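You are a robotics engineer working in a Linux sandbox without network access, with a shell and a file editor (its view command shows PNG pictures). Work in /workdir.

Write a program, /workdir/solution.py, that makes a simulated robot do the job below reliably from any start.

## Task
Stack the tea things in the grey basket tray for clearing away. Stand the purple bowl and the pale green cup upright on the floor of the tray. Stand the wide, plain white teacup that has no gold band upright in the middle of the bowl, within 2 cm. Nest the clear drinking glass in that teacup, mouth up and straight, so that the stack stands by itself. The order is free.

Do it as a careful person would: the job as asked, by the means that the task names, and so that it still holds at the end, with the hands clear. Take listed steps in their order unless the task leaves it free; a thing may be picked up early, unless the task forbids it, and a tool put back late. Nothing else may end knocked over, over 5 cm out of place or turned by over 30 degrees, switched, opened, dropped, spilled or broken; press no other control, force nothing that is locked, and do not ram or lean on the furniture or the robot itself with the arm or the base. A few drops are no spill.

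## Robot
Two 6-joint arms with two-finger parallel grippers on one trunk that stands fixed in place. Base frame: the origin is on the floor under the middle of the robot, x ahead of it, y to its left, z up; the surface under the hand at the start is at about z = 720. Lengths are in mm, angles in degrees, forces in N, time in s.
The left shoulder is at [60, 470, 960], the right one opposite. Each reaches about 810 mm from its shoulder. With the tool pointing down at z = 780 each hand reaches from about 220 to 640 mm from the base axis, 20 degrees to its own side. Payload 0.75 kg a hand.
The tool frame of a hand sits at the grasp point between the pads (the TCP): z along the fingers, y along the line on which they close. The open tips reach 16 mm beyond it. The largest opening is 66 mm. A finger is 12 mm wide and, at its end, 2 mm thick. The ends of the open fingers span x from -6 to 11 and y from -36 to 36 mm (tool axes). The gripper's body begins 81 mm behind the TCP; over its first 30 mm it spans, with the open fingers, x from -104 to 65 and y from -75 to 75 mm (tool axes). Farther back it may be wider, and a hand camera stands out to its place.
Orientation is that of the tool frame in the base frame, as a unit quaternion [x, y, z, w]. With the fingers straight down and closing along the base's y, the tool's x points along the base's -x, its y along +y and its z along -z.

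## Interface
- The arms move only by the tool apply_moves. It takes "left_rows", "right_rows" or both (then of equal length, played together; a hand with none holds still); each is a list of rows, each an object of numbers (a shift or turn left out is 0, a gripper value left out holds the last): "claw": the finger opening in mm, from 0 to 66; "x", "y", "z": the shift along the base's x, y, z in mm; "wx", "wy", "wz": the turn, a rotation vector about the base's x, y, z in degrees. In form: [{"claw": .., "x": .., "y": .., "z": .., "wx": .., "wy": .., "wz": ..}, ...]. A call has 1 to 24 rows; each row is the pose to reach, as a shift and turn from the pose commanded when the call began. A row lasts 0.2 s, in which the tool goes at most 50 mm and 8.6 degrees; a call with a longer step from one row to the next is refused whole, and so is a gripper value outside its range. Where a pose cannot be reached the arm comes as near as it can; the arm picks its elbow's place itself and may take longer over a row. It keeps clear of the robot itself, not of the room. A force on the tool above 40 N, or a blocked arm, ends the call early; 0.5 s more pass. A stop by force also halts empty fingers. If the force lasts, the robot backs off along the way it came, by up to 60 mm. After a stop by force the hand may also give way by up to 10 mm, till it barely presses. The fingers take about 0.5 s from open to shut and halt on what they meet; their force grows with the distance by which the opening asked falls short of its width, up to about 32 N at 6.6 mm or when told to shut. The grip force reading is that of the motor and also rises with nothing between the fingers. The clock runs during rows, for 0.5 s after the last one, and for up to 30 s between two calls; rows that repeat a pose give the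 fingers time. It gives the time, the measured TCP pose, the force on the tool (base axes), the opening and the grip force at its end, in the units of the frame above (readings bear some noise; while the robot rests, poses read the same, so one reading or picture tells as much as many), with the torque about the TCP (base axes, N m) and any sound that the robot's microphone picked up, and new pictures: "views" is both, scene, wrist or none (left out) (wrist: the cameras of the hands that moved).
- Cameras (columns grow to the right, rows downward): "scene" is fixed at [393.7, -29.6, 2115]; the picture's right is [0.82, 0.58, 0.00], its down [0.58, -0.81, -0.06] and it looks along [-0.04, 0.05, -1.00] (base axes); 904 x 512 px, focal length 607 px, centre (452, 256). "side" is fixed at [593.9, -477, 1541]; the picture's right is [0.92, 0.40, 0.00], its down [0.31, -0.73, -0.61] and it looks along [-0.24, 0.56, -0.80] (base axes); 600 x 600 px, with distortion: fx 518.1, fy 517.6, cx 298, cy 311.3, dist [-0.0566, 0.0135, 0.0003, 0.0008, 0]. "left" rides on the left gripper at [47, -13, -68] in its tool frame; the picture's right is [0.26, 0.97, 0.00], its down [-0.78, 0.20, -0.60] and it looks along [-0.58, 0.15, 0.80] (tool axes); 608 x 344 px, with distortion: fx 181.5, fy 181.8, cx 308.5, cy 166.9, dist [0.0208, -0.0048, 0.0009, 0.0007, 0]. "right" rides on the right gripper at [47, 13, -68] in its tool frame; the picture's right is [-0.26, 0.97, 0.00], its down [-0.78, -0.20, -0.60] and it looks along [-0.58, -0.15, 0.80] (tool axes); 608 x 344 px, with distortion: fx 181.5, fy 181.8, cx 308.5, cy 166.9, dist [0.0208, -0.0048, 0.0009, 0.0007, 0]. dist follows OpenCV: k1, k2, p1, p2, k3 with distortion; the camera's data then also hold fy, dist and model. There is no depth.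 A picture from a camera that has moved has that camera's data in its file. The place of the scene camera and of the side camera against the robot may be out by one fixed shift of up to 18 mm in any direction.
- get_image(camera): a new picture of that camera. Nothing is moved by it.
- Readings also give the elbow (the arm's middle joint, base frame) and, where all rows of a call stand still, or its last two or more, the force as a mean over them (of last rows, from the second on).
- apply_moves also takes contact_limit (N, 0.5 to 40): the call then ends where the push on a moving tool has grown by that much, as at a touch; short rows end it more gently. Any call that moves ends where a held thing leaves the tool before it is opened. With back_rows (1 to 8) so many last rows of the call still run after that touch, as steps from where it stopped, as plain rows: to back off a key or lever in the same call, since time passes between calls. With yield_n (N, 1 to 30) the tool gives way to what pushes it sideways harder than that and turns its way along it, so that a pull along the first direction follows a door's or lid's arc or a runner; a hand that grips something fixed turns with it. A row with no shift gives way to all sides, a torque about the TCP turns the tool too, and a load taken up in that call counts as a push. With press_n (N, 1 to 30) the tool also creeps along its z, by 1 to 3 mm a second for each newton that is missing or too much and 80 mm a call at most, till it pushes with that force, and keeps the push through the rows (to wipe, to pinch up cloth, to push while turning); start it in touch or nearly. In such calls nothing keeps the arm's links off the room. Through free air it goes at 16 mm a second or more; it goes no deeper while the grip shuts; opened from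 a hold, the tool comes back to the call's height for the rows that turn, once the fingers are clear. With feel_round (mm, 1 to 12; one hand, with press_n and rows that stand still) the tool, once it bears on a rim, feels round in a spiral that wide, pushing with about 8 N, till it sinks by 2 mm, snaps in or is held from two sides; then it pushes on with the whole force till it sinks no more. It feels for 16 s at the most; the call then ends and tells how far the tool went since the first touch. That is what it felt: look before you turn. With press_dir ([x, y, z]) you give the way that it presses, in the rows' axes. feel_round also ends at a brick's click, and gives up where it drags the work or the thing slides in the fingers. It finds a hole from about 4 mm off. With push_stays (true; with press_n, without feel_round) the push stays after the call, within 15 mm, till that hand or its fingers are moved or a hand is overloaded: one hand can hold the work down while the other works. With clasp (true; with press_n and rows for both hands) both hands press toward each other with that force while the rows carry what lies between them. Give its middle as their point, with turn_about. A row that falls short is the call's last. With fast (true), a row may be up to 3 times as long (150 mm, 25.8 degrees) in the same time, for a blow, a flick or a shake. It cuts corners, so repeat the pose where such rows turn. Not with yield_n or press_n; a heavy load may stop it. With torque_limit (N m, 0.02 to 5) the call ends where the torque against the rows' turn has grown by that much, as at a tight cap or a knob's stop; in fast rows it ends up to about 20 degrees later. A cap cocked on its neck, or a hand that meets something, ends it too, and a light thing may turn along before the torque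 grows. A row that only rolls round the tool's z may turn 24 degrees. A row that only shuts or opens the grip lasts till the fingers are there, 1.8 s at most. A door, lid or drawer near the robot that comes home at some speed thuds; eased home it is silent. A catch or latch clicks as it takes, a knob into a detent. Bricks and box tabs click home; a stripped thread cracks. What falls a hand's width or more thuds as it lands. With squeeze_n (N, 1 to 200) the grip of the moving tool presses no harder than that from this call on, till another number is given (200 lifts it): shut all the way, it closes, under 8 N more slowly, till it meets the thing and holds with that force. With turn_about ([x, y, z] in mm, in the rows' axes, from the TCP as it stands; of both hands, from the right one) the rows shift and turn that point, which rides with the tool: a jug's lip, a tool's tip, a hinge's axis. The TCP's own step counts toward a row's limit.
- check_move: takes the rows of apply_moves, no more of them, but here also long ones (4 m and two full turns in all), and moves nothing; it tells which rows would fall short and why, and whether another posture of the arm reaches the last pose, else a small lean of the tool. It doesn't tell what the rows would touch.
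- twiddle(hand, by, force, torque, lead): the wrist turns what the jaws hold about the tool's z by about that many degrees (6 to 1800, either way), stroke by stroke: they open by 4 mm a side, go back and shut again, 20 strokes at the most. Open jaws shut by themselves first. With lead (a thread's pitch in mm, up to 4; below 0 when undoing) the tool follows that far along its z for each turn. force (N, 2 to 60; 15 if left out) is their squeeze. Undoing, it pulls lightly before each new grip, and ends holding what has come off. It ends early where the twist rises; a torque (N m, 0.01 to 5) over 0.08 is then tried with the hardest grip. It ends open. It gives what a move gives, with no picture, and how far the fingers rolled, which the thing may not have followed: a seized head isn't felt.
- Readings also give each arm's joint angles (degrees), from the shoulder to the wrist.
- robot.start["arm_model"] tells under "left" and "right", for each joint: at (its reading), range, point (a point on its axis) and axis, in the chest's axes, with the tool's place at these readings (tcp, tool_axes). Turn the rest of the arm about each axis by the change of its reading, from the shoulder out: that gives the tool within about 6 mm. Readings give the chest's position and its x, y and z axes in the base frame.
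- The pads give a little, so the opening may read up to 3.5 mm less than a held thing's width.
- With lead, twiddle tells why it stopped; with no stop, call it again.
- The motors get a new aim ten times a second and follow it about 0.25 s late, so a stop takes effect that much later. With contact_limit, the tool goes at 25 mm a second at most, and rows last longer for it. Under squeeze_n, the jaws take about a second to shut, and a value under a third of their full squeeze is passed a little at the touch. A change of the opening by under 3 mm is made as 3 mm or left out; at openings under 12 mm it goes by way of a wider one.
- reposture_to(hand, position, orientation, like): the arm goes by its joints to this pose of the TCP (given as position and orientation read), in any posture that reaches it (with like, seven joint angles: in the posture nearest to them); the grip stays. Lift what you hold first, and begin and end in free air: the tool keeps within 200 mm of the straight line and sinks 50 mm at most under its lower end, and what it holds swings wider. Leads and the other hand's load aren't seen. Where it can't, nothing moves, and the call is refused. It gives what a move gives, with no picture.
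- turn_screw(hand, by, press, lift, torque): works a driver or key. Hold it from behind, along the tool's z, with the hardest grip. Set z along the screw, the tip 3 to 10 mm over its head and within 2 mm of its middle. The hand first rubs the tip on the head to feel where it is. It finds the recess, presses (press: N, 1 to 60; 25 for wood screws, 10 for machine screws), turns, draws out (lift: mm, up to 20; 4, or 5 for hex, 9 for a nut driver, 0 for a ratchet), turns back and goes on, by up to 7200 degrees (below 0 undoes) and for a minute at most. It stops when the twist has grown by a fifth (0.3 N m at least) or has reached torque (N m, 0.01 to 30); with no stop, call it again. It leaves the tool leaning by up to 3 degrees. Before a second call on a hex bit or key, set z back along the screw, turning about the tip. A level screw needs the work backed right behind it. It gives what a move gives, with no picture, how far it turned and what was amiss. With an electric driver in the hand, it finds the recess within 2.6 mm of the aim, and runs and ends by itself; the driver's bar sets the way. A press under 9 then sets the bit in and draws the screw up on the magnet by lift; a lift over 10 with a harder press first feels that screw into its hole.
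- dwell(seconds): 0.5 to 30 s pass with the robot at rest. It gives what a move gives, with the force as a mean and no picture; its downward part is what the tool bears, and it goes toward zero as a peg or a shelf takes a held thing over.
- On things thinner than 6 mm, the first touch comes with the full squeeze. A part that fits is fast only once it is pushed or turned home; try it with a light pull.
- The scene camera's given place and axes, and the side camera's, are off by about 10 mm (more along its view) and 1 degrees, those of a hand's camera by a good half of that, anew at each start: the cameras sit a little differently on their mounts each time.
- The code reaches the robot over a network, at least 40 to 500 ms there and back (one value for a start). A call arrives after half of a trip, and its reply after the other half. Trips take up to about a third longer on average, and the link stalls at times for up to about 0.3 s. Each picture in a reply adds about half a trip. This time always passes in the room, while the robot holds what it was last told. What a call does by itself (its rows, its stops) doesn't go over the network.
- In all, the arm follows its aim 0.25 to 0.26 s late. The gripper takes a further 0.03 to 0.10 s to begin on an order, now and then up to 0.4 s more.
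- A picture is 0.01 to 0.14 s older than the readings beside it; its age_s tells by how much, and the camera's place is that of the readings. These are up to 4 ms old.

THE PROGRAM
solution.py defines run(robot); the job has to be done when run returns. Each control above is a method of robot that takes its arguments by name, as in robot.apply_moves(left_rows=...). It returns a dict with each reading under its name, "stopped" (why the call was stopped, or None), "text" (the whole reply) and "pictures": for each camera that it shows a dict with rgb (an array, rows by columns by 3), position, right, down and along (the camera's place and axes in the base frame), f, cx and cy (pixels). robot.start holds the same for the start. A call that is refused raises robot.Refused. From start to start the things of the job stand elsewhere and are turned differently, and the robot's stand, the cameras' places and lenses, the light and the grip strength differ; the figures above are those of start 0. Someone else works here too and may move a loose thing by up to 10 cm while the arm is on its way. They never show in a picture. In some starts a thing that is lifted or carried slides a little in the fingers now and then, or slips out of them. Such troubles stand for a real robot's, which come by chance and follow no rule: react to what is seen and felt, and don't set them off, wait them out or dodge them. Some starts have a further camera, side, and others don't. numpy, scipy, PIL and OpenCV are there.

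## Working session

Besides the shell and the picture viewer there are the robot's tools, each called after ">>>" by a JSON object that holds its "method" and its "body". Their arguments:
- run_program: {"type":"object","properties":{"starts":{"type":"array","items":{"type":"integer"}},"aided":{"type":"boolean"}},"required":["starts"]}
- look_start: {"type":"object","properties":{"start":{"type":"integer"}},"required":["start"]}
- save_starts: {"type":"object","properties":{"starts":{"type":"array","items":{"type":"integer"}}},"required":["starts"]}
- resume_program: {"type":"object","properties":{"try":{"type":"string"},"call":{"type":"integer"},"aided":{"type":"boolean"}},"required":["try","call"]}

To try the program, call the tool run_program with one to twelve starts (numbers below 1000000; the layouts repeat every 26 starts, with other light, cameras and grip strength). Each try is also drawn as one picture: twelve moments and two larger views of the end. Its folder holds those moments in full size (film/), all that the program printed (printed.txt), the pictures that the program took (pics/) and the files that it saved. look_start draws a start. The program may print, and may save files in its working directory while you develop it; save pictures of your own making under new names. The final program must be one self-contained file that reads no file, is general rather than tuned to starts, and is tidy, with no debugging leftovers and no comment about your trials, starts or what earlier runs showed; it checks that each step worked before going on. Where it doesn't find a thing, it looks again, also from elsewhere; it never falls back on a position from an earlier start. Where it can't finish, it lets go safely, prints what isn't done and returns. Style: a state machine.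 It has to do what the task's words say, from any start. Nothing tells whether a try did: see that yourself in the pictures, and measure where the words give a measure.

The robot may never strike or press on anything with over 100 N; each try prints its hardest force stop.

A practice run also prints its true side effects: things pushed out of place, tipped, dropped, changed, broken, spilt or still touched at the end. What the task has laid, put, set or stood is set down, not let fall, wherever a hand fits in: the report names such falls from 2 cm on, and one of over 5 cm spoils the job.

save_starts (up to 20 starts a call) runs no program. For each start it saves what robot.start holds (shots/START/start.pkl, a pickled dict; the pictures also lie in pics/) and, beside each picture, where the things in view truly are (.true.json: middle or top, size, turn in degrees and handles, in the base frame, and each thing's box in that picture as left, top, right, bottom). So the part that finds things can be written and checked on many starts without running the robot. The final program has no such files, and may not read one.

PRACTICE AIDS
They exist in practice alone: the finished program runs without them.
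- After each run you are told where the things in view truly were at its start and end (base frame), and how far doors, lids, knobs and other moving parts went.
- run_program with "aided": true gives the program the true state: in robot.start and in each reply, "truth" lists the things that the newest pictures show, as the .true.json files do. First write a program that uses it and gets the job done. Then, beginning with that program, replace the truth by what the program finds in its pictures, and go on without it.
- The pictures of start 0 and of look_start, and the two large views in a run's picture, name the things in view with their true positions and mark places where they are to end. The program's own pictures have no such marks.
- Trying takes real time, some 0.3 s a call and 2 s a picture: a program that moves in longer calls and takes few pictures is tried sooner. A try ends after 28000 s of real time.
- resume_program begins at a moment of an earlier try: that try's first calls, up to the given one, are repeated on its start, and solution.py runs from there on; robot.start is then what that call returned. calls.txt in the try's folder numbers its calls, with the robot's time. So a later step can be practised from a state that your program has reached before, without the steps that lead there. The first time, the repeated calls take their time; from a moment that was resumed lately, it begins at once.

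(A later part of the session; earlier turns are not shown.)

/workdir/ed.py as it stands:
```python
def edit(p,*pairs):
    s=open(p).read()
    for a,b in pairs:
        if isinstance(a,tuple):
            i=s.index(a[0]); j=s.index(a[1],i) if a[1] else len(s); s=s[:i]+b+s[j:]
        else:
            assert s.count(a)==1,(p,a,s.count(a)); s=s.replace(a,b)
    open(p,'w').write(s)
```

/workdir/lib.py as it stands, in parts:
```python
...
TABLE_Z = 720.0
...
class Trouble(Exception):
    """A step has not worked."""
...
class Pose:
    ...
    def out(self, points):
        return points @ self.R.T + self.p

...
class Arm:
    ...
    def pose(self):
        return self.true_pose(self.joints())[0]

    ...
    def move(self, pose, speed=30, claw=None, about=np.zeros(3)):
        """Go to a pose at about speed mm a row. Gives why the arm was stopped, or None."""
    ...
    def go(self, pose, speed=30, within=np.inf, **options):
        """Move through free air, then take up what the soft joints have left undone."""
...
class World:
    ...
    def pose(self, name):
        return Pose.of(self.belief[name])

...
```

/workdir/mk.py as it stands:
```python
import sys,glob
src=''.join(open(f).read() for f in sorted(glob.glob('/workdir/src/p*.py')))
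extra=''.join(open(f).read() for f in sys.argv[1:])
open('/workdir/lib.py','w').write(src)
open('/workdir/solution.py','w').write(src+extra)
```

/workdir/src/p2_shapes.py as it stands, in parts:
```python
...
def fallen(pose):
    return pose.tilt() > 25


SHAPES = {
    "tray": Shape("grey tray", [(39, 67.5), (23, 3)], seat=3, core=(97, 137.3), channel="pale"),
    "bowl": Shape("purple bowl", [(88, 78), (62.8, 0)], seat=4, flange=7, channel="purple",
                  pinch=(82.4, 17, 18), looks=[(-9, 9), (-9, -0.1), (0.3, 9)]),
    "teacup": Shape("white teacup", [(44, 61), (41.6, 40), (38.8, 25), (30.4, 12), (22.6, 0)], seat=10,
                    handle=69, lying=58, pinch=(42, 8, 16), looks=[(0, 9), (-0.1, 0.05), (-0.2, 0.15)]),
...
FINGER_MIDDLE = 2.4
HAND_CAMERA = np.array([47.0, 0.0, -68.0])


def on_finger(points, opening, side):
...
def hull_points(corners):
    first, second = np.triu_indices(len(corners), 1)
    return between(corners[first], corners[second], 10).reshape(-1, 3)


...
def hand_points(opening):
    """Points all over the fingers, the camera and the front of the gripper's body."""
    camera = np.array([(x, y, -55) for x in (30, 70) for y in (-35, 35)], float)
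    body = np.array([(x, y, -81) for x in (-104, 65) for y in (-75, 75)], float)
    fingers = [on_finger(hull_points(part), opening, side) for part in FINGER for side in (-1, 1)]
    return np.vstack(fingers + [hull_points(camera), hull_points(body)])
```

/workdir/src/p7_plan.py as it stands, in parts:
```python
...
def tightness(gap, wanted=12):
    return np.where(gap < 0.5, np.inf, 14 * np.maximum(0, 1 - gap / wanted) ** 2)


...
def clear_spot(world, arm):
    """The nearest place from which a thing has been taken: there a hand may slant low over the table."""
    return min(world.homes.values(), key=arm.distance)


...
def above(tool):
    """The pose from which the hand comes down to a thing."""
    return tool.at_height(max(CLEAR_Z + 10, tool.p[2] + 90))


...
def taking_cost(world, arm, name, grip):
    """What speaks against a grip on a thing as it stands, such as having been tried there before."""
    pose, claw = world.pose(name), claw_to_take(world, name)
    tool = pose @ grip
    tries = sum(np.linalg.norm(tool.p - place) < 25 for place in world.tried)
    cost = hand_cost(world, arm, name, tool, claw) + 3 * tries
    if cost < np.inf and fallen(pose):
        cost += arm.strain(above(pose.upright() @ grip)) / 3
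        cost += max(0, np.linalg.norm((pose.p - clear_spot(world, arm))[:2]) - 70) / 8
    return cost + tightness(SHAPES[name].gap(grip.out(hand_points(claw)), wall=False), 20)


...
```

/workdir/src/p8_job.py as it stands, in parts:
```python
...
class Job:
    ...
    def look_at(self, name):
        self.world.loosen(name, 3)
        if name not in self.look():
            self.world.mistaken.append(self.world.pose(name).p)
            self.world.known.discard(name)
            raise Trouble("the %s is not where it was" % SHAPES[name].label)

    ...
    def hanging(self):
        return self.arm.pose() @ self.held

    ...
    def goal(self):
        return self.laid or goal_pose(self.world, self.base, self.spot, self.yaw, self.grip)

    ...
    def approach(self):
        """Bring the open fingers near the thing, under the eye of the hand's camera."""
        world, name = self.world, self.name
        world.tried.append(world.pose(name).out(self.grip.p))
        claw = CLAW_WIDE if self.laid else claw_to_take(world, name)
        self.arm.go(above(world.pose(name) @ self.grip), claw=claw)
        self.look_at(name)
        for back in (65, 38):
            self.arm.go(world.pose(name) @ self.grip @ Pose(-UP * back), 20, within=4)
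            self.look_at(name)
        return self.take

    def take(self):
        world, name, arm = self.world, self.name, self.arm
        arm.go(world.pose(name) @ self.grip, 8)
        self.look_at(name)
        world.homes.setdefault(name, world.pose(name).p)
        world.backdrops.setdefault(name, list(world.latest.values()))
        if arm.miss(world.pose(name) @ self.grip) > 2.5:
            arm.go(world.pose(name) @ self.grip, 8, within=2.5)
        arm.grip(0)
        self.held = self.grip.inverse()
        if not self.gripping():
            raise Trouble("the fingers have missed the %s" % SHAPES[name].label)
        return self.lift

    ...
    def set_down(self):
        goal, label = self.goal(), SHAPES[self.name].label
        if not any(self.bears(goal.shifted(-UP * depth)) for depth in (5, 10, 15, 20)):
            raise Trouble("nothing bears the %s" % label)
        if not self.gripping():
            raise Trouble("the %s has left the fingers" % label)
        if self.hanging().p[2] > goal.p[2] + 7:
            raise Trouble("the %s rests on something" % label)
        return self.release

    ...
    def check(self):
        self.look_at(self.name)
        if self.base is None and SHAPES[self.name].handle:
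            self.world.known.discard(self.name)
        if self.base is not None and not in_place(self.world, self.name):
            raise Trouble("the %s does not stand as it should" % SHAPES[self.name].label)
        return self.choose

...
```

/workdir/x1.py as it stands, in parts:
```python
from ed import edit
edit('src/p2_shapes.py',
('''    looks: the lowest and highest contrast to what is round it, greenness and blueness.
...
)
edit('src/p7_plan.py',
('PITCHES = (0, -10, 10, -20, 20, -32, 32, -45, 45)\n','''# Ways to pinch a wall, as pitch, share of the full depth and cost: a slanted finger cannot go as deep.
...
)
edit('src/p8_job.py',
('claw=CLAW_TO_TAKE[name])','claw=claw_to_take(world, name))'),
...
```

```bash
cd /workdir && python3 mk.py; grep -E "^(310|243) +fit" runs/045_start178/trace.txt | head; grep -E "^(190|179|178) +fit" runs/045_start177/trace.txt | head; grep -E "^(168|169|165|166) " runs/045_start176/trace.txt | cut -c1-150| head -30; sed -n '/^199 /,/^210 /p' runs/045_start179/trace.txt | cut -c1-150 | head -30
```

```text
243   fit#173 right tray 0/0.00 teacup 0/0.00 cup 82/0.46 glass 75/0.59
243   fit#174 right tray 0/0.00 teacup 0/0.00 glass 76/0.62
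310   fit#228 right tray 165/0.67 bowl 20/0.90 teacup 6/1.00 cup 0/0.00 glass 10/0.50
179   fit#126 right tray 0/0.00 bowl 0/0.00 teacup 0/0.00 cup 106/0.81 glass 0/0.00
190   fit#130 right tray 0/0.00 bowl 0/0.00 teacup 0/0.00 cup 84/0.49 glass 0/0.00
190   fit#131 right tray 0/0.00 bowl 0/0.00 teacup 0/0.00 glass 0/0.00
165   fit#117 right tray 0/0.00 bowl 0/0.00 teacup 0/0.00 cup 95/0.93 glass 0/0.00
165  at cup [ 329.4 -235.6  750.5   74.    45.5 -122.4] TRUE [ 341.  -263.9  690. ] tilt 87 yaw -146.0
165 == choose cup cpu 27
166   move right [ 343.7 -263.4  885. ] v 20 err [-0.8 -2.5  0.4 -0.1  0.1 -0.3] F [ -2.5  -0.8 -10.1] w 66.0 elb 116 j6 69 
168   fit#118 scene tray 152/1.00 bowl 71/1.00 teacup 23/0.96 glass 59/0.81
169   fit#119 side tray 198/0.93 bowl 77/1.00 teacup 28/0.82 glass 92/0.65
169   fit#120 right cup 89/0.46 cup 29/0.66 cup 38/0.21
169   guess cup [ 347.5 -265.   720.     0.     0.     0. ] -> 0.37 [ 344.5 -263.8  720.    -0.6    4.2    0. ]
169   fit#121 right cup 104/0.86 cup 33/1.00 cup 38/1.00
169   guess cup [ 324.1 -240.4  751.3   65.4   58.9   -0. ] -> 0.85 [ 329.3 -234.8  749.6   74.    45.7   -9.8]
169  locate cup 3 True [ 329.3 -234.8  749.6   74.    45.7  114.2] TRUE [ 341.  -263.9  690. ] tilt 87 yaw -146.0
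169 == plan cup cpu 29
169  grip right [-0.1 -0.  15.4] laid pitch -87
169 == approach cup cpu 31
199   move right [ 417.9 -268.7  856.7] v 10 err [ 1.  -0.3  0.4  0.1  0.1  0.1] F [1.5 3.5 4.8] w 3.6 elb 113 j6 -86 
200   fit#142 right tray 45/0.82 bowl 0/0.00 teacup 0/0.00 glass 0/0.00
200   fit#143 right cup 69/0.46
200   fit#144 right cup 69/0.52
200   fit#145 right cup 69/0.55
200   fit#146 right cup 69/0.32
200  held cup [-1.2 -1.  -0.8 -0.8  0.6 -0.3] [ 438.9 -243.3  795.7   -0.3   -1.   104.8] TRUE [ 454.7 -249.9  769. ] tilt 28 yaw -77.0
201   move right [ 417.8 -268.3  817.2] v 10 err [-0.1 -0.8  0.  -0.2 -0.4 -0.1] F [2.3 2.8 4.5] w 3.6 elb 115 j6 -80 
202   fit#147 right tray 37/0.70 bowl 0/0.00 teacup 0/0.00 glass 0/0.00
202   fit#148 right cup 69/0.57
202   fit#149 right cup 70/0.57
202   fit#150 right cup 70/0.66
202   fit#151 right cup 68/0.40
202  held cup [-2.  -1.2 -1.4 -0.5  1.5  0.3] [ 438.4 -245.4  753.3   -1.5   -1.2  105.1] TRUE [ 452.7 -250.9  729. ] tilt 27 yaw -77.0
203   move right [ 416.9 -268.   795.4] v 10 err [ 0.8  0.6  2.5  0.1 -0.1  0.2] F [-0.3  0.4 10.1] w 3.6 elb 115 j6 -80 
204   fit#152 right tray 41/0.95 bowl 0/0.00 teacup 0/0.00 glass 0/0.00
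204   fit#153 right cup 71/0.48
204   fit#154 right cup 71/0.55
204   fit#155 right cup 70/0.59
204   fit#156 right cup 69/0.42
204  held cup [-2.7 -2.4 -2.  -1.   2.1  0.3] [ 441.4 -242.4  734.6   -1.4   -1.8  105.4] TRUE [ 451.7 -247.9  711. ] tilt 26 yaw -77.0
205   move right [ 415.5 -267.9  797.2] v 8 err [ 1.7 -0.   1.8  0.3 -0.2 -0.2] F [ 5.5  4.4 -4.7] w 3.6 elb 115 j6 -83 
205 == set_down cup cpu 33
206   move right [ 415.5 -267.9  780.2] v 4 err [ 5.6  2.8 17.2  0.8 -1.8  0.3] F [-13.7 -10.7  35.2] w 3.6 elb 115 j6 -80 
206 !! TROUBLE set_down the pale green cup rests on something
206 == recover cup cpu 33
206 == regroup cup cpu 33
207   fit#157 right tray 41/0.95 bowl 0/0.00 teacup 0/0.00 glass 0/0.00
207   fit#158 right cup 72/0.60
207   fit#159 right cup 73/0.49
```

```bash
cd /workdir && python3 - <<'E'
from ed import edit
edit('src/p7_plan.py',
 ('''        cost += max(0, np.linalg.norm((pose.p - clear_spot(world, arm))[:2]) - 70) / 8
''','''        cost += max(0, np.linalg.norm((pose.p - clear_spot(world, arm))[:2]) - 70) / 8
        cost += tightness(tool.out(BODY)[:, 2].min() - TABLE_Z, 65)
'''))
edit('src/p2_shapes.py',
 ('''    body = np.array([(x, y, -81) for x in (-104, 65) for y in (-75, 75)], float)
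''',''),
 ("hull_points(body)","hull_points(BODY)"),
 ("HAND_CAMERA = np.array([47.0, 0.0, -68.0])\n","HAND_CAMERA = np.array([47.0, 0.0, -68.0])\nBODY = np.array([(x, y, -81) for x in (-104, 65) for y in (-75, 75)], float)\n"))
edit('src/p8_job.py',
 ('''        self.arm.go(above(world.pose(name) @ self.grip), claw=claw)
        self.look_at(name)
''','''        self.arm.go(above(world.pose(name) @ self.grip), claw=claw)
        if self.laid or not fallen(world.pose(name)):
            self.look_at(name)
'''),
 ('''        arm.go(world.pose(name) @ self.grip, 8)
        self.look_at(name)
''','''        if arm.move(world.pose(name) @ self.grip, 8):
            self.attempts[name] += 2
            raise Trouble("the hand has run into something at the %s" % SHAPES[name].label)
        self.look_at(name)
'''),
 ("if self.hanging().p[2] > goal.p[2] + 7:","if self.hanging().p[2] > goal.p[2] + (7 if self.base else 25):"),
 ("if self.base is None and SHAPES[self.name].handle:","if self.base is None and not self.laid and SHAPES[self.name].handle:"))
E
python3 mk.py devtools.py topplec.py
```

```text
(no output)
```

>>> {"method": "run_program", "body": {"starts": [176,177,178,179,181,182,183,184], "aided": true}}

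```text
start 176: the program ran to its end; ended at 475 s after 233 calls; force stops 0; side effects: none; picture: runs/046_start176/film.png
truly, at the start (base frame, mm): purple plastic bowl middle [290.0, 263.0, 760.0], turned -8.0 degrees; grey basket tray top [440.0, 0.0, 723.0], turned -90.0 degrees; gold-banded cup middle [435.0, -254.0, 755.0], turned -90.0 degrees; teacup middle [520.0, 228.0, 751.0], turned -90.0 degrees; purple tub top [290.0, 263.0, 724.0], turned -8.0 degrees; drinking glass middle [320.0, -240.0, 774.0], turned -90.0 degrees; teacup top [520.0, 240.0, 727.0], turned -90.0 degrees; grey basket tray middle [440.0, 0.0, 754.0], turned -90.0 degrees; small paper scrap middle [654.0, -23.0, 721.0], its own corners [[649.0, -12.0, 721.0], [649.0, -34.0, 721.0], [659.0, -34.0, 721.0], [659.0, -12.0, 720.0]], 100% lying open; pink tea box lid middle [520.0, -405.0, 765.0], turned 25.0 degrees
truly, at the end (base frame, mm): purple plastic bowl middle [374.0, -3.0, 763.0], turned -130.0 degrees; grey basket tray top [440.0, 0.0, 723.0], turned -90.0 degrees; gold-banded cup middle [507.0, -51.0, 758.0], turned 102.0 degrees; teacup middle [376.0, -17.0, 758.0], turned -118.0 degrees; purple tub top [374.0, -3.0, 727.0], turned -130.0 degrees; drinking glass middle [382.0, -6.0, 793.0], turned 2.0 degrees; teacup top [382.0, -6.0, 734.0], turned -118.0 degrees; left zip lip middle [231.0, -595.0, 723.0], turned -86.0 degrees; clear zip bag middle [298.0, -650.0, 727.0]; middle zip lip middle [235.0, -655.0, 723.0], turned -86.0 degrees; pink tea box lid middle [520.0, -405.0, 765.0], turned 25.0 degrees; pink tea box middle [520.0, -405.0, 743.0], turned 25.0 degrees; right zip lip middle [239.0, -714.0, 723.0], turned -86.0 degrees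; pink sugar box lid middle [565.0, -500.0, 765.0], turned 28.0 degrees; bag clip arm middle [482.0, -613.0, 725.0], turned to 0.0 degrees (shut 0.0, open 70.0); yellow bag clip middle [483.0, -619.0, 725.0], turned 62.0 degrees
truly, parts that move: bag clip catch turns from 0 (shut) to 35 (open) degrees: -0 at the start, -0 to -0 on the way, -0 at the end; bag clip arm turns from 0 (shut) to 70 (open) degrees: 0 at the start, 0 to 0 on the way, 0 at the end; kettle lid turns from 0 (shut) to 82 (open) degrees: -0 at the start, -0 to -0 on the way, -0 at the end
lift: staged fall

start 177: the program ran to its end; ended at 509 s after 231 calls; force stops 0; side effects: none; picture: runs/046_start177/film.png
truly, at the start (base frame, mm): purple plastic bowl middle [349.0, 276.0, 760.0], turned 6.0 degrees; grey basket tray top [440.0, 0.0, 723.0], turned -90.0 degrees; gold-banded cup middle [435.0, -254.0, 755.0], turned -90.0 degrees; teacup middle [520.0, 228.0, 751.0], turned -90.0 degrees; purple tub top [349.0, 276.0, 724.0], turned 6.0 degrees; drinking glass middle [320.0, -240.0, 774.0], turned -90.0 degrees; teacup top [520.0, 240.0, 727.0], turned -90.0 degrees; grey basket tray middle [440.0, 0.0, 754.0], turned -90.0 degrees; paper napkin middle [627.0, 404.0, 725.0], its own corners [[582.0, 457.0, 724.0], [599.0, 340.0, 725.0], [672.0, 350.0, 725.0], [656.0, 467.0, 725.0]], 100% lying open; paper napkin middle [630.0, 407.0, 724.0], its own corners [[587.0, 462.0, 724.0], [599.0, 344.0, 724.0], [673.0, 352.0, 724.0], [660.0, 469.0, 724.0]], 100% lying open; paper napkin middle [636.0, 399.0, 724.0], its own corners [[599.0, 458.0, 724.0], [599.0, 340.0, 724.0], [673.0, 340.0, 724.0], [673.0, 458.0, 724.0]], 100% lying open; pink tea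 box lid middle [520.0, -405.0, 765.0], turned 25.0 degrees
truly, at the end (base frame, mm): purple plastic bowl middle [376.0, 1.0, 763.0], turned -115.0 degrees; grey basket tray top [440.0, 0.0, 723.0], turned -90.0 degrees; gold-banded cup middle [512.0, -45.0, 758.0], turned 92.0 degrees; teacup middle [375.0, -7.0, 758.0], turned -119.0 degrees; purple tub top [376.0, 1.0, 727.0], turned -115.0 degrees; drinking glass middle [381.0, 3.0, 793.0], turned 11.0 degrees; teacup top [381.0, 3.0, 734.0], turned -119.0 degrees; left zip lip middle [231.0, -595.0, 723.0], turned -86.0 degrees; pink tea box lid middle [520.0, -405.0, 765.0], turned 25.0 degrees; clear zip bag middle [298.0, -650.0, 727.0]; middle zip lip middle [235.0, -655.0, 723.0], turned -86.0 degrees; pink tea box middle [520.0, -405.0, 743.0], turned 25.0 degrees; pink sugar box lid middle [565.0, -500.0, 765.0], turned 28.0 degrees; bag clip catch middle [505.0, -572.0, 725.0], turned to -0.0 degrees (shut 0.0, open 35.0); bag clip arm middle [482.0, -613.0, 725.0], turned to 0.0 degrees (shut 0.0, open 70.0); right zip lip middle [239.0, -714.0, 723.0], turned -86.0 degrees
truly, parts that move: bag clip catch turns from 0 (shut) to 35 (open) degrees: -0 at the start, -0 to -0 on the way, -0 at the end; bag clip arm turns from 0 (shut) to 70 (open) degrees: 0 at the start, 0 to 0 on the way, 0 at the end; kettle lid turns from 0 (shut) to 82 (open) degrees: -0 at the start, -0 to -0 on the way, -0 at the end
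lift: staged fall

start 178: the program ran to its end; ended at 515 s after 236 calls; force stops 0; side effects: none; picture: runs/046_start178/film.png
truly, at the start (base frame, mm): purple plastic bowl middle [361.0, 234.0, 760.0], turned -96.0 degrees; grey basket tray top [449.0, -35.0, 723.0], turned 96.0 degrees; gold-banded cup middle [435.0, -254.0, 755.0], turned -90.0 degrees; teacup middle [520.0, 228.0, 751.0], turned -90.0 degrees; purple tub top [361.0, 234.0, 724.0], turned -96.0 degrees; drinking glass middle [320.0, -240.0, 774.0], turned -90.0 degrees; teacup top [520.0, 240.0, 727.0], turned -90.0 degrees; grey basket tray middle [449.0, -35.0, 754.0], turned 96.0 degrees; paper napkin middle [627.0, 403.0, 725.0], its own corners [[582.0, 457.0, 724.0], [599.0, 340.0, 725.0], [672.0, 350.0, 725.0], [656.0, 467.0, 725.0]], 100% lying open; paper napkin middle [630.0, 407.0, 724.0], its own corners [[587.0, 461.0, 724.0], [599.0, 344.0, 724.0], [673.0, 352.0, 724.0], [661.0, 469.0, 724.0]], 100% lying open; paper napkin middle [636.0, 399.0, 724.0], its own corners [[600.0, 458.0, 724.0], [599.0, 340.0, 724.0], [673.0, 340.0, 724.0], [674.0, 458.0, 724.0]], 100% lying open
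truly, at the end (base frame, mm): purple plastic bowl middle [381.0, -19.0, 763.0], turned -82.0 degrees; grey basket tray top [449.0, -35.0, 723.0], turned 96.0 degrees; gold-banded cup middle [523.0, -76.0, 758.0], turned 62.0 degrees; teacup middle [379.0, -31.0, 758.0], turned -133.0 degrees; purple tub top [381.0, -19.0, 727.0], turned -82.0 degrees; drinking glass middle [388.0, -22.0, 793.0], turned -32.0 degrees; teacup top [387.0, -22.0, 734.0], turned -133.0 degrees; left zip lip middle [231.0, -595.0, 723.0], turned -86.0 degrees; pink tea box lid middle [520.0, -405.0, 765.0], turned 25.0 degrees; clear zip bag middle [298.0, -650.0, 727.0]; middle zip lip middle [235.0, -655.0, 723.0], turned -86.0 degrees; pink tea box middle [520.0, -405.0, 743.0], turned 25.0 degrees; pink sugar box lid middle [565.0, -500.0, 765.0], turned 28.0 degrees; right zip lip middle [239.0, -714.0, 723.0], turned -86.0 degrees; pink sugar box middle [565.0, -500.0, 743.0], turned 28.0 degrees
truly, parts that move: bag clip catch turns from 0 (shut) to 35 (open) degrees: -0 at the start, -0 to -0 on the way, -0 at the end; bag clip arm turns from 0 (shut) to 70 (open) degrees: 0 at the start, 0 to 0 on the way, 0 at the end; kettle lid turns from 0 (shut) to 82 (open) degrees: -0 at the start, -0 to -0 on the way, -0 at the end
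approach: the purple bowl is not where it was
lift: staged fall
carry: the right arm was stopped: stopped in row 10 (right hand): the held thing left the tool; the commanded pose is now the measured one

start 179: the program ran to its end; ended at 457 s after 232 calls; force stops 0; side effects: none; picture: runs/046_start179/film.png
truly, at the start (base frame, mm): purple plastic bowl middle [324.0, 368.0, 760.0], turned -151.0 degrees; grey basket tray top [467.0, -37.0, 723.0], turned -91.0 degrees; gold-banded cup middle [435.0, -254.0, 755.0], turned -90.0 degrees; teacup middle [520.0, 228.0, 751.0], turned -90.0 degrees; purple tub top [324.0, 368.0, 724.0], turned -151.0 degrees; drinking glass middle [320.0, -240.0, 774.0], turned -90.0 degrees; teacup top [520.0, 240.0, 727.0], turned -90.0 degrees; grey basket tray middle [467.0, -37.0, 754.0], turned -91.0 degrees
truly, at the end (base frame, mm): purple plastic bowl middle [405.0, -8.0, 763.0], turned 62.0 degrees; grey basket tray top [467.0, -37.0, 723.0], turned -91.0 degrees; gold-banded cup middle [529.0, -83.0, 758.0], turned 85.0 degrees; teacup middle [405.0, -15.0, 758.0], turned -131.0 degrees; purple tub top [405.0, -8.0, 727.0], turned 62.0 degrees; drinking glass middle [413.0, -6.0, 793.0], turned 34.0 degrees; teacup top [413.0, -6.0, 734.0], turned -131.0 degrees; left zip lip middle [231.0, -595.0, 723.0], turned -86.0 degrees; clear zip bag middle [298.0, -650.0, 727.0]; pink tea box lid middle [520.0, -405.0, 765.0], turned 25.0 degrees; middle zip lip middle [235.0, -655.0, 723.0], turned -86.0 degrees; pink tea box middle [520.0, -405.0, 743.0], turned 25.0 degrees; pink sugar box lid middle [565.0, -500.0, 765.0], turned 28.0 degrees; right zip lip middle [239.0, -714.0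, 723.0], turned -86.0 degrees; pink sugar box middle [565.0, -500.0, 743.0], turned 28.0 degrees
truly, parts that move: bag clip arm turns from 0 (shut) to 70 (open) degrees: 0 at the start, 0 to 0 on the way, 0 at the end; kettle lid turns from 0 (shut) to 82 (open) degrees: -0 at the start, -0 to -0 on the way, -0 at the end; bag clip catch turns from 0 (shut) to 35 (open) degrees: -0 at the start, -0 to -0 on the way, -0 at the end
lift: staged fall

start 181: the program ran to its end; ended at 552 s after 275 calls; force stops 0; side effects: none; picture: runs/046_start181/film.png
truly, at the start (base frame, mm): purple plastic bowl middle [271.0, 349.0, 760.0], turned -125.0 degrees; grey basket tray top [455.0, 13.0, 723.0], turned -88.0 degrees; gold-banded cup middle [435.0, -254.0, 755.0], turned -90.0 degrees; teacup middle [520.0, 228.0, 751.0], turned -90.0 degrees; purple tub top [271.0, 349.0, 724.0], turned -125.0 degrees; drinking glass middle [320.0, -240.0, 774.0], turned -90.0 degrees; teacup top [520.0, 240.0, 727.0], turned -90.0 degrees; grey basket tray middle [455.0, 13.0, 754.0], turned -88.0 degrees; paper napkin middle [627.0, 404.0, 725.0], its own corners [[582.0, 457.0, 724.0], [599.0, 340.0, 725.0], [672.0, 350.0, 725.0], [656.0, 467.0, 725.0]], 100% lying open; paper napkin middle [630.0, 407.0, 724.0], its own corners [[587.0, 462.0, 724.0], [599.0, 344.0, 724.0], [673.0, 352.0, 724.0], [660.0, 469.0, 724.0]], 100% lying open; paper napkin middle [636.0, 399.0, 724.0], its own corners [[599.0, 458.0, 724.0], [599.0, 340.0, 724.0], [673.0, 340.0, 724.0], [673.0, 458.0, 724.0]], 100% lying open; small paper scrap middle [654.0, -23.0, 721.0], its own corners [[649.0, -12.0, 721.0], [649.0, -34.0, 721.0], [659.0, -34.0, 721.0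], [659.0, -12.0, 720.0]], 100% lying open
truly, at the end (base frame, mm): purple plastic bowl middle [393.0, -1.0, 763.0], turned 54.0 degrees; grey basket tray top [455.0, 13.0, 723.0], turned -88.0 degrees; gold-banded cup middle [538.0, -39.0, 758.0], turned 51.0 degrees; teacup middle [394.0, -11.0, 758.0], turned -119.0 degrees; purple tub top [393.0, -1.0, 727.0], turned 54.0 degrees; drinking glass middle [399.0, 1.0, 793.0], turned 15.0 degrees; teacup top [400.0, 0.0, 734.0], turned -119.0 degrees; left zip lip middle [231.0, -595.0, 723.0], turned -86.0 degrees; clear zip bag middle [298.0, -650.0, 727.0]; pink tea box lid middle [520.0, -405.0, 765.0], turned 25.0 degrees; middle zip lip middle [235.0, -655.0, 723.0], turned -86.0 degrees; pink tea box middle [520.0, -405.0, 743.0], turned 25.0 degrees; pink sugar box lid middle [565.0, -500.0, 765.0], turned 28.0 degrees; right zip lip middle [239.0, -714.0, 723.0], turned -86.0 degrees; bag clip catch middle [505.0, -572.0, 725.0], turned to -0.0 degrees (shut 0.0, open 35.0); bag clip arm middle [482.0, -613.0, 725.0], turned to 0.0 degrees (shut 0.0, open 70.0)
truly, parts that move: bag clip catch turns from 0 (shut) to 35 (open) degrees: -0 at the start, -0 to -0 on the way, -0 at the end; bag clip arm turns from 0 (shut) to 70 (open) degrees: 0 at the start, 0 to 0 on the way, 0 at the end
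lift: staged fall
approach: the pale green cup is not where it was

start 182: the program ran to its end; ended at 548 s after 234 calls; force stops 0; side effects: none; picture: runs/046_start182/film.png
truly, at the start (base frame, mm): purple plastic bowl middle [323.0, 320.0, 760.0], turned -24.0 degrees; grey basket tray top [441.0, -38.0, 723.0], turned -91.0 degrees; gold-banded cup middle [435.0, -304.0, 755.0], turned -90.0 degrees; teacup middle [520.0, 178.0, 751.0], turned -90.0 degrees; purple tub top [323.0, 320.0, 724.0], turned -24.0 degrees; drinking glass middle [320.0, -290.0, 774.0], turned -90.0 degrees; teacup top [520.0, 190.0, 727.0], turned -90.0 degrees; grey basket tray middle [441.0, -38.0, 754.0], turned -91.0 degrees; small paper scrap middle [654.0, -73.0, 721.0], its own corners [[649.0, -62.0, 721.0], [649.0, -84.0, 721.0], [659.0, -84.0, 721.0], [659.0, -62.0, 720.0]], 100% lying open
truly, at the end (base frame, mm): purple plastic bowl middle [384.0, -17.0, 763.0], turned -160.0 degrees; grey basket tray top [441.0, -38.0, 723.0], turned -91.0 degrees; gold-banded cup middle [513.0, -86.0, 758.0], turned 89.0 degrees; teacup middle [385.0, -24.0, 758.0], turned -123.0 degrees; purple tub top [384.0, -17.0, 727.0], turned -160.0 degrees; drinking glass middle [391.0, -14.0, 793.0], turned 33.0 degrees; teacup top [392.0, -14.0, 734.0], turned -123.0 degrees; pink tea box lid middle [520.0, -455.0, 765.0], turned 25.0 degrees; left zip lip middle [231.0, -645.0, 723.0], turned -86.0 degrees; pink tea box middle [520.0, -455.0, 743.0], turned 25.0 degrees; clear zip bag middle [298.0, -700.0, 727.0]; middle zip lip middle [235.0, -705.0, 723.0], turned -86.0 degrees; pink sugar box lid middle [565.0, -550.0, 765.0], turned 28.0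 degrees; pink sugar box middle [565.0, -550.0, 743.0], turned 28.0 degrees; bag clip arm middle [482.0, -663.0, 725.0], turned to 0.0 degrees (shut 0.0, open 70.0); yellow bag clip middle [483.0, -669.0, 725.0], turned 62.0 degrees
truly, parts that move: bag clip arm turns from 0 (shut) to 70 (open) degrees: 0 at the start, 0 to 0 on the way, 0 at the end; bag clip catch turns from 0 (shut) to 35 (open) degrees: -0 at the start, -0 to -0 on the way, -0 at the end
lift: staged fall

start 183: the program ran to its end; ended at 790 s after 350 calls; force stops 0; side effects: none; picture: runs/046_start183/film.png
truly, at the start (base frame, mm): purple plastic bowl middle [329.0, 299.0, 760.0], turned 62.0 degrees; grey basket tray top [440.0, 0.0, 723.0], turned -90.0 degrees; gold-banded cup middle [435.0, -254.0, 755.0], turned -90.0 degrees; teacup middle [520.0, 228.0, 751.0], turned -90.0 degrees; purple tub top [329.0, 299.0, 724.0], turned 62.0 degrees; drinking glass middle [320.0, -240.0, 774.0], turned -90.0 degrees; teacup top [520.0, 240.0, 727.0], turned -90.0 degrees; grey basket tray middle [440.0, 0.0, 754.0], turned -90.0 degrees
truly, at the end (base frame, mm): purple plastic bowl middle [378.0, -4.0, 763.0], turned -73.0 degrees; grey basket tray top [440.0, 0.0, 723.0], turned -90.0 degrees; gold-banded cup middle [513.0, -52.0, 758.0], turned 91.0 degrees; teacup middle [381.0, -17.0, 758.0], turned -115.0 degrees; purple tub top [378.0, -4.0, 727.0], turned -73.0 degrees; drinking glass middle [386.0, -5.0, 793.0], turned -17.0 degrees; teacup top [386.0, -6.0, 734.0], turned -115.0 degrees; left zip lip middle [231.0, -595.0, 723.0], turned -86.0 degrees; pink tea box lid middle [521.0, -402.0, 765.0], turned 25.0 degrees; clear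 zip bag middle [298.0, -650.0, 727.0]; middle zip lip middle [235.0, -655.0, 723.0], turned -86.0 degrees; pink tea box middle [521.0, -402.0, 743.0], turned 25.0 degrees; pink sugar box lid middle [565.0, -500.0, 765.0], turned 28.0 degrees; right zip lip middle [239.0, -714.0, 723.0], turned -86.0 degrees; pink sugar box middle [565.0, -500.0, 743.0], turned 28.0 degrees
truly, parts that move: bag clip arm turns from 0 (shut) to 70 (open) degrees: 0 at the start, 0 to 0 on the way, 0 at the end; bag clip catch turns from 0 (shut) to 35 (open) degrees: -0 at the start, -0 to -0 on the way, -0 at the end
lift: staged fall
approach: the drinking glass is not where it was
approach: the drinking glass is not where it was
approach: the drinking glass is not where it was
approach: the drinking glass is not where it was
take: the pale green cup is not where it was
check: the pale green cup is not where it was

start 184: the program ran to its end; ended at 456 s after 236 calls; force stops 0; side effects: none; picture: runs/046_start184/film.png
truly, at the start (base frame, mm): purple plastic bowl middle [325.0, 306.0, 760.0], turned -28.0 degrees; grey basket tray top [440.0, 0.0, 723.0], turned -90.0 degrees; gold-banded cup middle [435.0, -254.0, 755.0], turned -90.0 degrees; teacup middle [520.0, 228.0, 751.0], turned -90.0 degrees; purple tub top [325.0, 306.0, 724.0], turned -28.0 degrees; drinking glass middle [320.0, -240.0, 774.0], turned -90.0 degrees; teacup top [520.0, 240.0, 727.0], turned -90.0 degrees; grey basket tray middle [440.0, 0.0, 754.0], turned -90.0 degrees; pink tea box lid middle [520.0, -405.0, 765.0], turned 25.0 degrees; small paper scrap middle [654.0, -23.0, 721.0], its own corners [[649.0, -12.0, 721.0], [649.0, -34.0, 721.0], [659.0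, -34.0, 721.0], [659.0, -12.0, 720.0]], 100% lying open
truly, at the end (base frame, mm): purple plastic bowl middle [375.0, 4.0, 763.0], turned -162.0 degrees; grey basket tray top [440.0, 0.0, 723.0], turned -90.0 degrees; gold-banded cup middle [503.0, -47.0, 758.0], turned 105.0 degrees; teacup middle [377.0, -3.0, 758.0], turned -115.0 degrees; purple tub top [375.0, 4.0, 727.0], turned -162.0 degrees; drinking glass middle [382.0, 8.0, 793.0], turned 14.0 degrees; teacup top [382.0, 8.0, 734.0], turned -115.0 degrees; left zip lip middle [231.0, -595.0, 723.0], turned -86.0 degrees; pink tea box lid middle [520.0, -405.0, 765.0], turned 25.0 degrees; clear zip bag middle [298.0, -650.0, 727.0]; middle zip lip middle [235.0, -655.0, 723.0], turned -86.0 degrees; pink tea box middle [520.0, -405.0, 743.0], turned 25.0 degrees; pink sugar box lid middle [565.0, -500.0, 765.0], turned 28.0 degrees; bag clip catch middle [505.0, -572.0, 725.0], turned to -0.0 degrees (shut 0.0, open 35.0); bag clip arm middle [482.0, -614.0, 725.0], turned to 0.0 degrees (shut 0.0, open 70.0); right zip lip middle [239.0, -714.0, 723.0], turned -86.0 degrees
truly, parts that move: bag clip catch turns from 0 (shut) to 35 (open) degrees: -0 at the start, -0 to -0 on the way, -0 at the end; bag clip arm turns from 0 (shut) to 70 (open) degrees: 0 at the start, 0 to 0 on the way, 0 at the end
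lift: staged fall
```

```bash
cd /workdir && awk '/== plan glass/{f=1} f' runs/046_start183/trace.txt | cut -c1-170 | head -90
```

```text
122 == plan glass cpu 19
122  grip right [ 2.4 32.3 85.7]  pitch 0
122 == approach glass cpu 19
123   move right [ 318.8 -205.4  895.8] v 30 err [ 1.3  1.4 -2.1  0.3  0.4  0.2] F [-7.9 -9.1  0. ] w 29.9 elb 108 j6 50 
124   fit#80 right tray 33/0.73 bowl 33/0.91 teacup 64/0.91 cup 23/0.65 glass 147/0.12
124   fit#81 right tray 33/0.73 bowl 33/0.91 teacup 63/0.90 cup 23/0.65
124 !! TROUBLE approach the drinking glass is not where it was
124 == recover glass cpu 20
125   move right [ 320.7 -200.3  938.6] v 8 err [ 0.9  0.3  0.9 -0.1  0.1  0.1] F [ 0.5 -0.8 -8.8] w 29.9 elb 102 j6 49 
125 == retrace glass cpu 20
126   move right [ 323.  -238.   922.2] v 30 err [ 1.2 -0.1 -0.6 -0.2 -0.2 -0.1] F [0.8 1.6 3.5] w 52.0 elb 104 j6 38 
127   fit#82 right tray 35/0.77 bowl 23/0.96 teacup 43/0.93 cup 39/0.90
129   move right [ 342.5 -284.7  936.4] v 30 err [ 0.8  0.   0.2 -0.2 -0.1 -0.1] F [13.   8.1  1.1] w 52.0 elb 116 j6 -56 
130   fit#83 right tray 63/0.57 bowl 46/0.91 teacup 23/0.96 cup 51/0.98
130 == choose glass cpu 20
132   move right [ 270. -450. 1040.] v 30 err [-0.3  1.   0.   0.1 -0.4  0.3] F [-0.8  0.8 -8.2] w 52.0 elb 121 j6 7 
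133   fit#84 scene tray 161/1.00 bowl 76/1.00 teacup 36/1.00 cup 32/0.97
134   fit#85 side tray 183/0.79 bowl 73/0.99 teacup 43/0.86 cup 55/1.00
134   fit#86 right glass 16/0.06 glass 62/0.23 glass 62/0.48 glass 88/0.28
134   guess glass [395.    5.  737.7   0.    0.    0. ] -> 0.30 [394.1  -0.1 737.7   0.    0.   -0. ]
134   fit#87 right glass 135/0.18 glass 44/0.34 glass 97/0.32
134   guess glass [ 710. -255.  720.    0.    0.    0.] -> 0.27 [ 709.  -255.1  719.9   -0.    -0.    -0. ]
134   fit#88 scene glass 78/0.17 glass 79/0.19
134   guess glass [615.  342.5 720.    0.    0.    0. ] -> 0.17 [615.  342.4 720.    0.   -0.   -0. ]
134  locate glass 4 False [ 316.5 -237.8  720.1    0.     0.1   -0. ] TRUE [ 371. -228.  720.] tilt 0 yaw -93.0
134 == seek glass cpu 21
135   move left [ 400.4  259.8 1002.2] v 30 err [-1.4 -0.4 -5.9  0.4  0.5 -0.2] F [-15.4  10.9  -6.2] w 52.4 elb 77 j6 1 
136   fit#89 left tray 100/0.98 bowl 37/1.00 teacup 17/1.00 cup 0/0.00
137   move left [ 270.  450. 1040.] v 30 err [-1.1 -0.8  0.2 -0.1  0.2  0.1] F [12.6 -2.3  3.8] w 52.4 elb 120 j6 7 
137   fit#90 left glass 61/0.20
137   guess glass [175.   22.5 720.    0.    0.    0. ] -> 0.19 [174.8  23.9 720.   -0.    0.   -0. ]
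137   fit#91 left glass 49/0.20
137   guess glass [225.  212.5 720.    0.    0.    0. ] -> 0.19 [225.3 213.3 720.   -0.    0.    0. ]
137  locate glass 1 False [ 316.5 -237.8  720.1    0.     0.1   -0. ] TRUE [ 371. -228.  720.] tilt 0 yaw -93.0
138   move right [ 400.4 -259.8 1002.2] v 30 err [-0.3 -1.3 -2.4 -0.3  0.5  0.1] F [-16.1 -10.2  -6.4] w 52.0 elb 78 j6 1 
139   fit#92 right tray 100/0.96 bowl 38/1.00 teacup 13/1.00 cup 30/0.97
140   move right [ 270. -450. 1040.] v 30 err [-0.   1.8  1.4  0.2 -0.1  0.2] F [11.9  2.8  4.7] w 52.0 elb 121 j6 7 
140   fit#93 right glass 86/0.43
140   guess glass [ 397.5 -312.5  720.     0.     0.     0. ] -> 0.41 [ 398.7 -313.7  720.     0.     0.    -0. ]
140  locate glass 1 False [ 316.5 -237.7  720.1    0.     0.1   -0. ] TRUE [ 371. -228.  720.] tilt 0 yaw -93.0
141   move left [ 329.9   96.9 1002.2] v 30 err [ 3.5 -0.  -0.6 -0.2 -0.2 -0.1] F [-13.6  19.8  -7.3] w 52.4 elb 53 j6 1 
142   fit#94 left tray 91/1.00 bowl 52/1.00 teacup 24/1.00 cup 12/1.00
143   move left [ 270.  450. 1040.] v 30 err [-0.9  0.6 -0.7  0.   0.3  0.1] F [11.4 -2.3  4.1] w 52.4 elb 120 j6 7 
143   fit#95 left glass 59/0.66
143   guess glass [375.   12.5 737.7   0.    0.    0. ] -> 0.51 [369.5  18.4 737.7  -0.   -0.   -0. ]
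143   fit#96 left glass 86/0.42
143   guess glass [305.   97.5 723.    0.    0.    0. ] -> 0.39 [303.4  98.9 723.   -0.   -0.   -0. ]
143   fit#97 left glass 119/0.24
143   guess glass [530.  332.5 720.    0.    0.    0. ] -> 0.22 [530.7 331.8 720.    0.    0.   -0. ]
143  locate glass 1 True [369.5  18.4 737.7  -0.   -0.   -0. ] TRUE [ 371. -228.  720.] tilt 0 yaw -93.0
143 == plan glass cpu 22
143  grip left [-32.3  -2.4  85.7]  pitch 0
143 == approach glass cpu 22
145   move left [337.2  16.1 913.4] v 30 err [-0.7  1.4 -0.2  0.2  0.1 -0. ] F [-9.6 16.3 -1.8] w 30.3 elb 62 j6 -28 
146   fit#98 left tray 121/1.00 bowl 102/1.00 teacup 5/1.00 cup 19/0.89 glass 146/0.44
146  at glass [365.8  20.5 737.7  -0.   -0.   -0. ] TRUE [ 371. -228.  720.] tilt 0 yaw -93.0
147   move left [328.4  18.1 888.2] v 20 err [ 1.2 -1.6 -1.2  0.1  0.2  0.1] F [ 1.9 -3.8  6.4] w 30.3 elb 66 j6 -27 
148   fit#99 left tray 100/1.00 bowl 110/1.00 teacup 6/1.00 cup 17/0.59 glass 165/0.38
148   fit#100 left tray 100/1.00 bowl 110/1.00 teacup 5/1.00 cup 17/0.65
148 !! TROUBLE approach the drinking glass is not where it was
148 == recover glass cpu 22
149   move left [326.3  16.4 931.9] v 8 err [ 0.6  0.3 -0.1 -0.1 -0.5 -0.4] F [ 1.8 -1.5 -7.3] w 30.3 elb 62 j6 -27 
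149 == retrace glass cpu 22
150   move left [338.5  68.9 922.2] v 30 err [ 1.1 -1.2 -0.5 -0.2 -0.4  0.5] F [-4.   3.8  1.8] w 52.4 elb 61 j6 42 
151   fit#101 left tray 173/1.00 bowl 92/1.00 teacup 25/1.00 cup 0/0.00
153   move left [379.7  93.2 936.4] v 30 err [ 0.3 -1.1  1.7 -0.3 -0.  -0.3] F [ 15.6 -18.    1.2] w 52.4 elb 74 j6 -53 
154   fit#102 left tray 179/1.00 bowl 67/1.00 teacup 45/1.00 cup 27/1.00
154 == choose glass cpu 23
156   move left [ 270.  450. 1040.] v 30 err [ 2.3 -0.1  3.5  0.1 -0.2  0.1] F [ 7.1 -1.1 -3.7] w 52.4 elb 119 j6 7 
157   fit#103 scene tray 161/1.00 bowl 76/1.00 teacup 36/1.00 cup 32/0.94
158   fit#104 side tray 183/0.79 bowl 73/1.00 teacup 43/0.86 cup 55/1.00
158   fit#105 scene glass 40/0.55 glass 45/0.16
158   guess glass [ 530. -365.  720.    0.    0.    0.] -> 0.33 [ 527.9 -362.9  720.    -0.    -0.     0. ]
158   fit#106 scene glass 45/0.31 glass 97/0.31
158   guess glass [ 710. -255.  720.    0.    0.    0.] -> 0.30 [ 709.1 -254.3  720.    -0.    -0.    -0. ]
158   fit#107 left glass 0/0.00 glass 80/0.20 glass 130/0.32
158   guess glass [ 155.  -257.5  720.     0.     0.     0. ] -> 0.25 [ 153.6 -260.2  720.     0.    -0.     0. ]
158  locate glass 4 False [365.8  20.5 737.7  -0.   -0.   -0. ] TRUE [ 371. -228.  720.] tilt 0 yaw -93.0
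158 == seek glass cpu 23
159   move left [ 400.4  259.8 1002.2] v 30 err [-2.3  0.7 -2.2 -0.1  0.2 -0. ] F [-14.7  10.2  -6.3] w 52.4 elb 77 j6 1 
160   fit#108 left tray 97/0.99 bowl 38/1.00 teacup 18/1.00 cup 0/0.00
161   move left [ 270.  450. 1040.] v 30 err [ 1.2 -0.3 -0.6  0.2  0.3  0.1] F [12.5 -2.7  2.9] w 52.4 elb 120 j6 7 
161   fit#109 left glass 64/0.25
161   guess glass [175.   12.5 720.    0.    0.    0. ] -> 0.24 [174.8  12.  720.    0.    0.   -0. ]
161   fit#110 left glass 30/0.27
161   guess glass [212.5 195.  720.    0.    0.    0. ] -> 0.15 [212.6 194.8 720.    0.    0.    0. ]
161  locate glass 1 False [365.8  20.5 737.7  -0.   -0.   -0. ] TRUE [ 371. -228.  720.] tilt 0 yaw -93.0
162   move right [ 400.4 -259.8 1002.2] v 30 err [ 4.3 -0.8 -1.7 -0.  -0.  -0. ] F [-16.1  -9.   -6.6] w 52.0 elb 77 j6 1 
163   fit#111 right tray 99/0.94 bowl 41/0.98 teacup 15/0.93 cup 31/0.97
164   move right [ 270. -450. 1040.] v 30 err [-2.5  1.1  3.2  0.  -0.1 -0.1] F [11.   3.   4.3] w 52.0 elb 121 j6 8 
```

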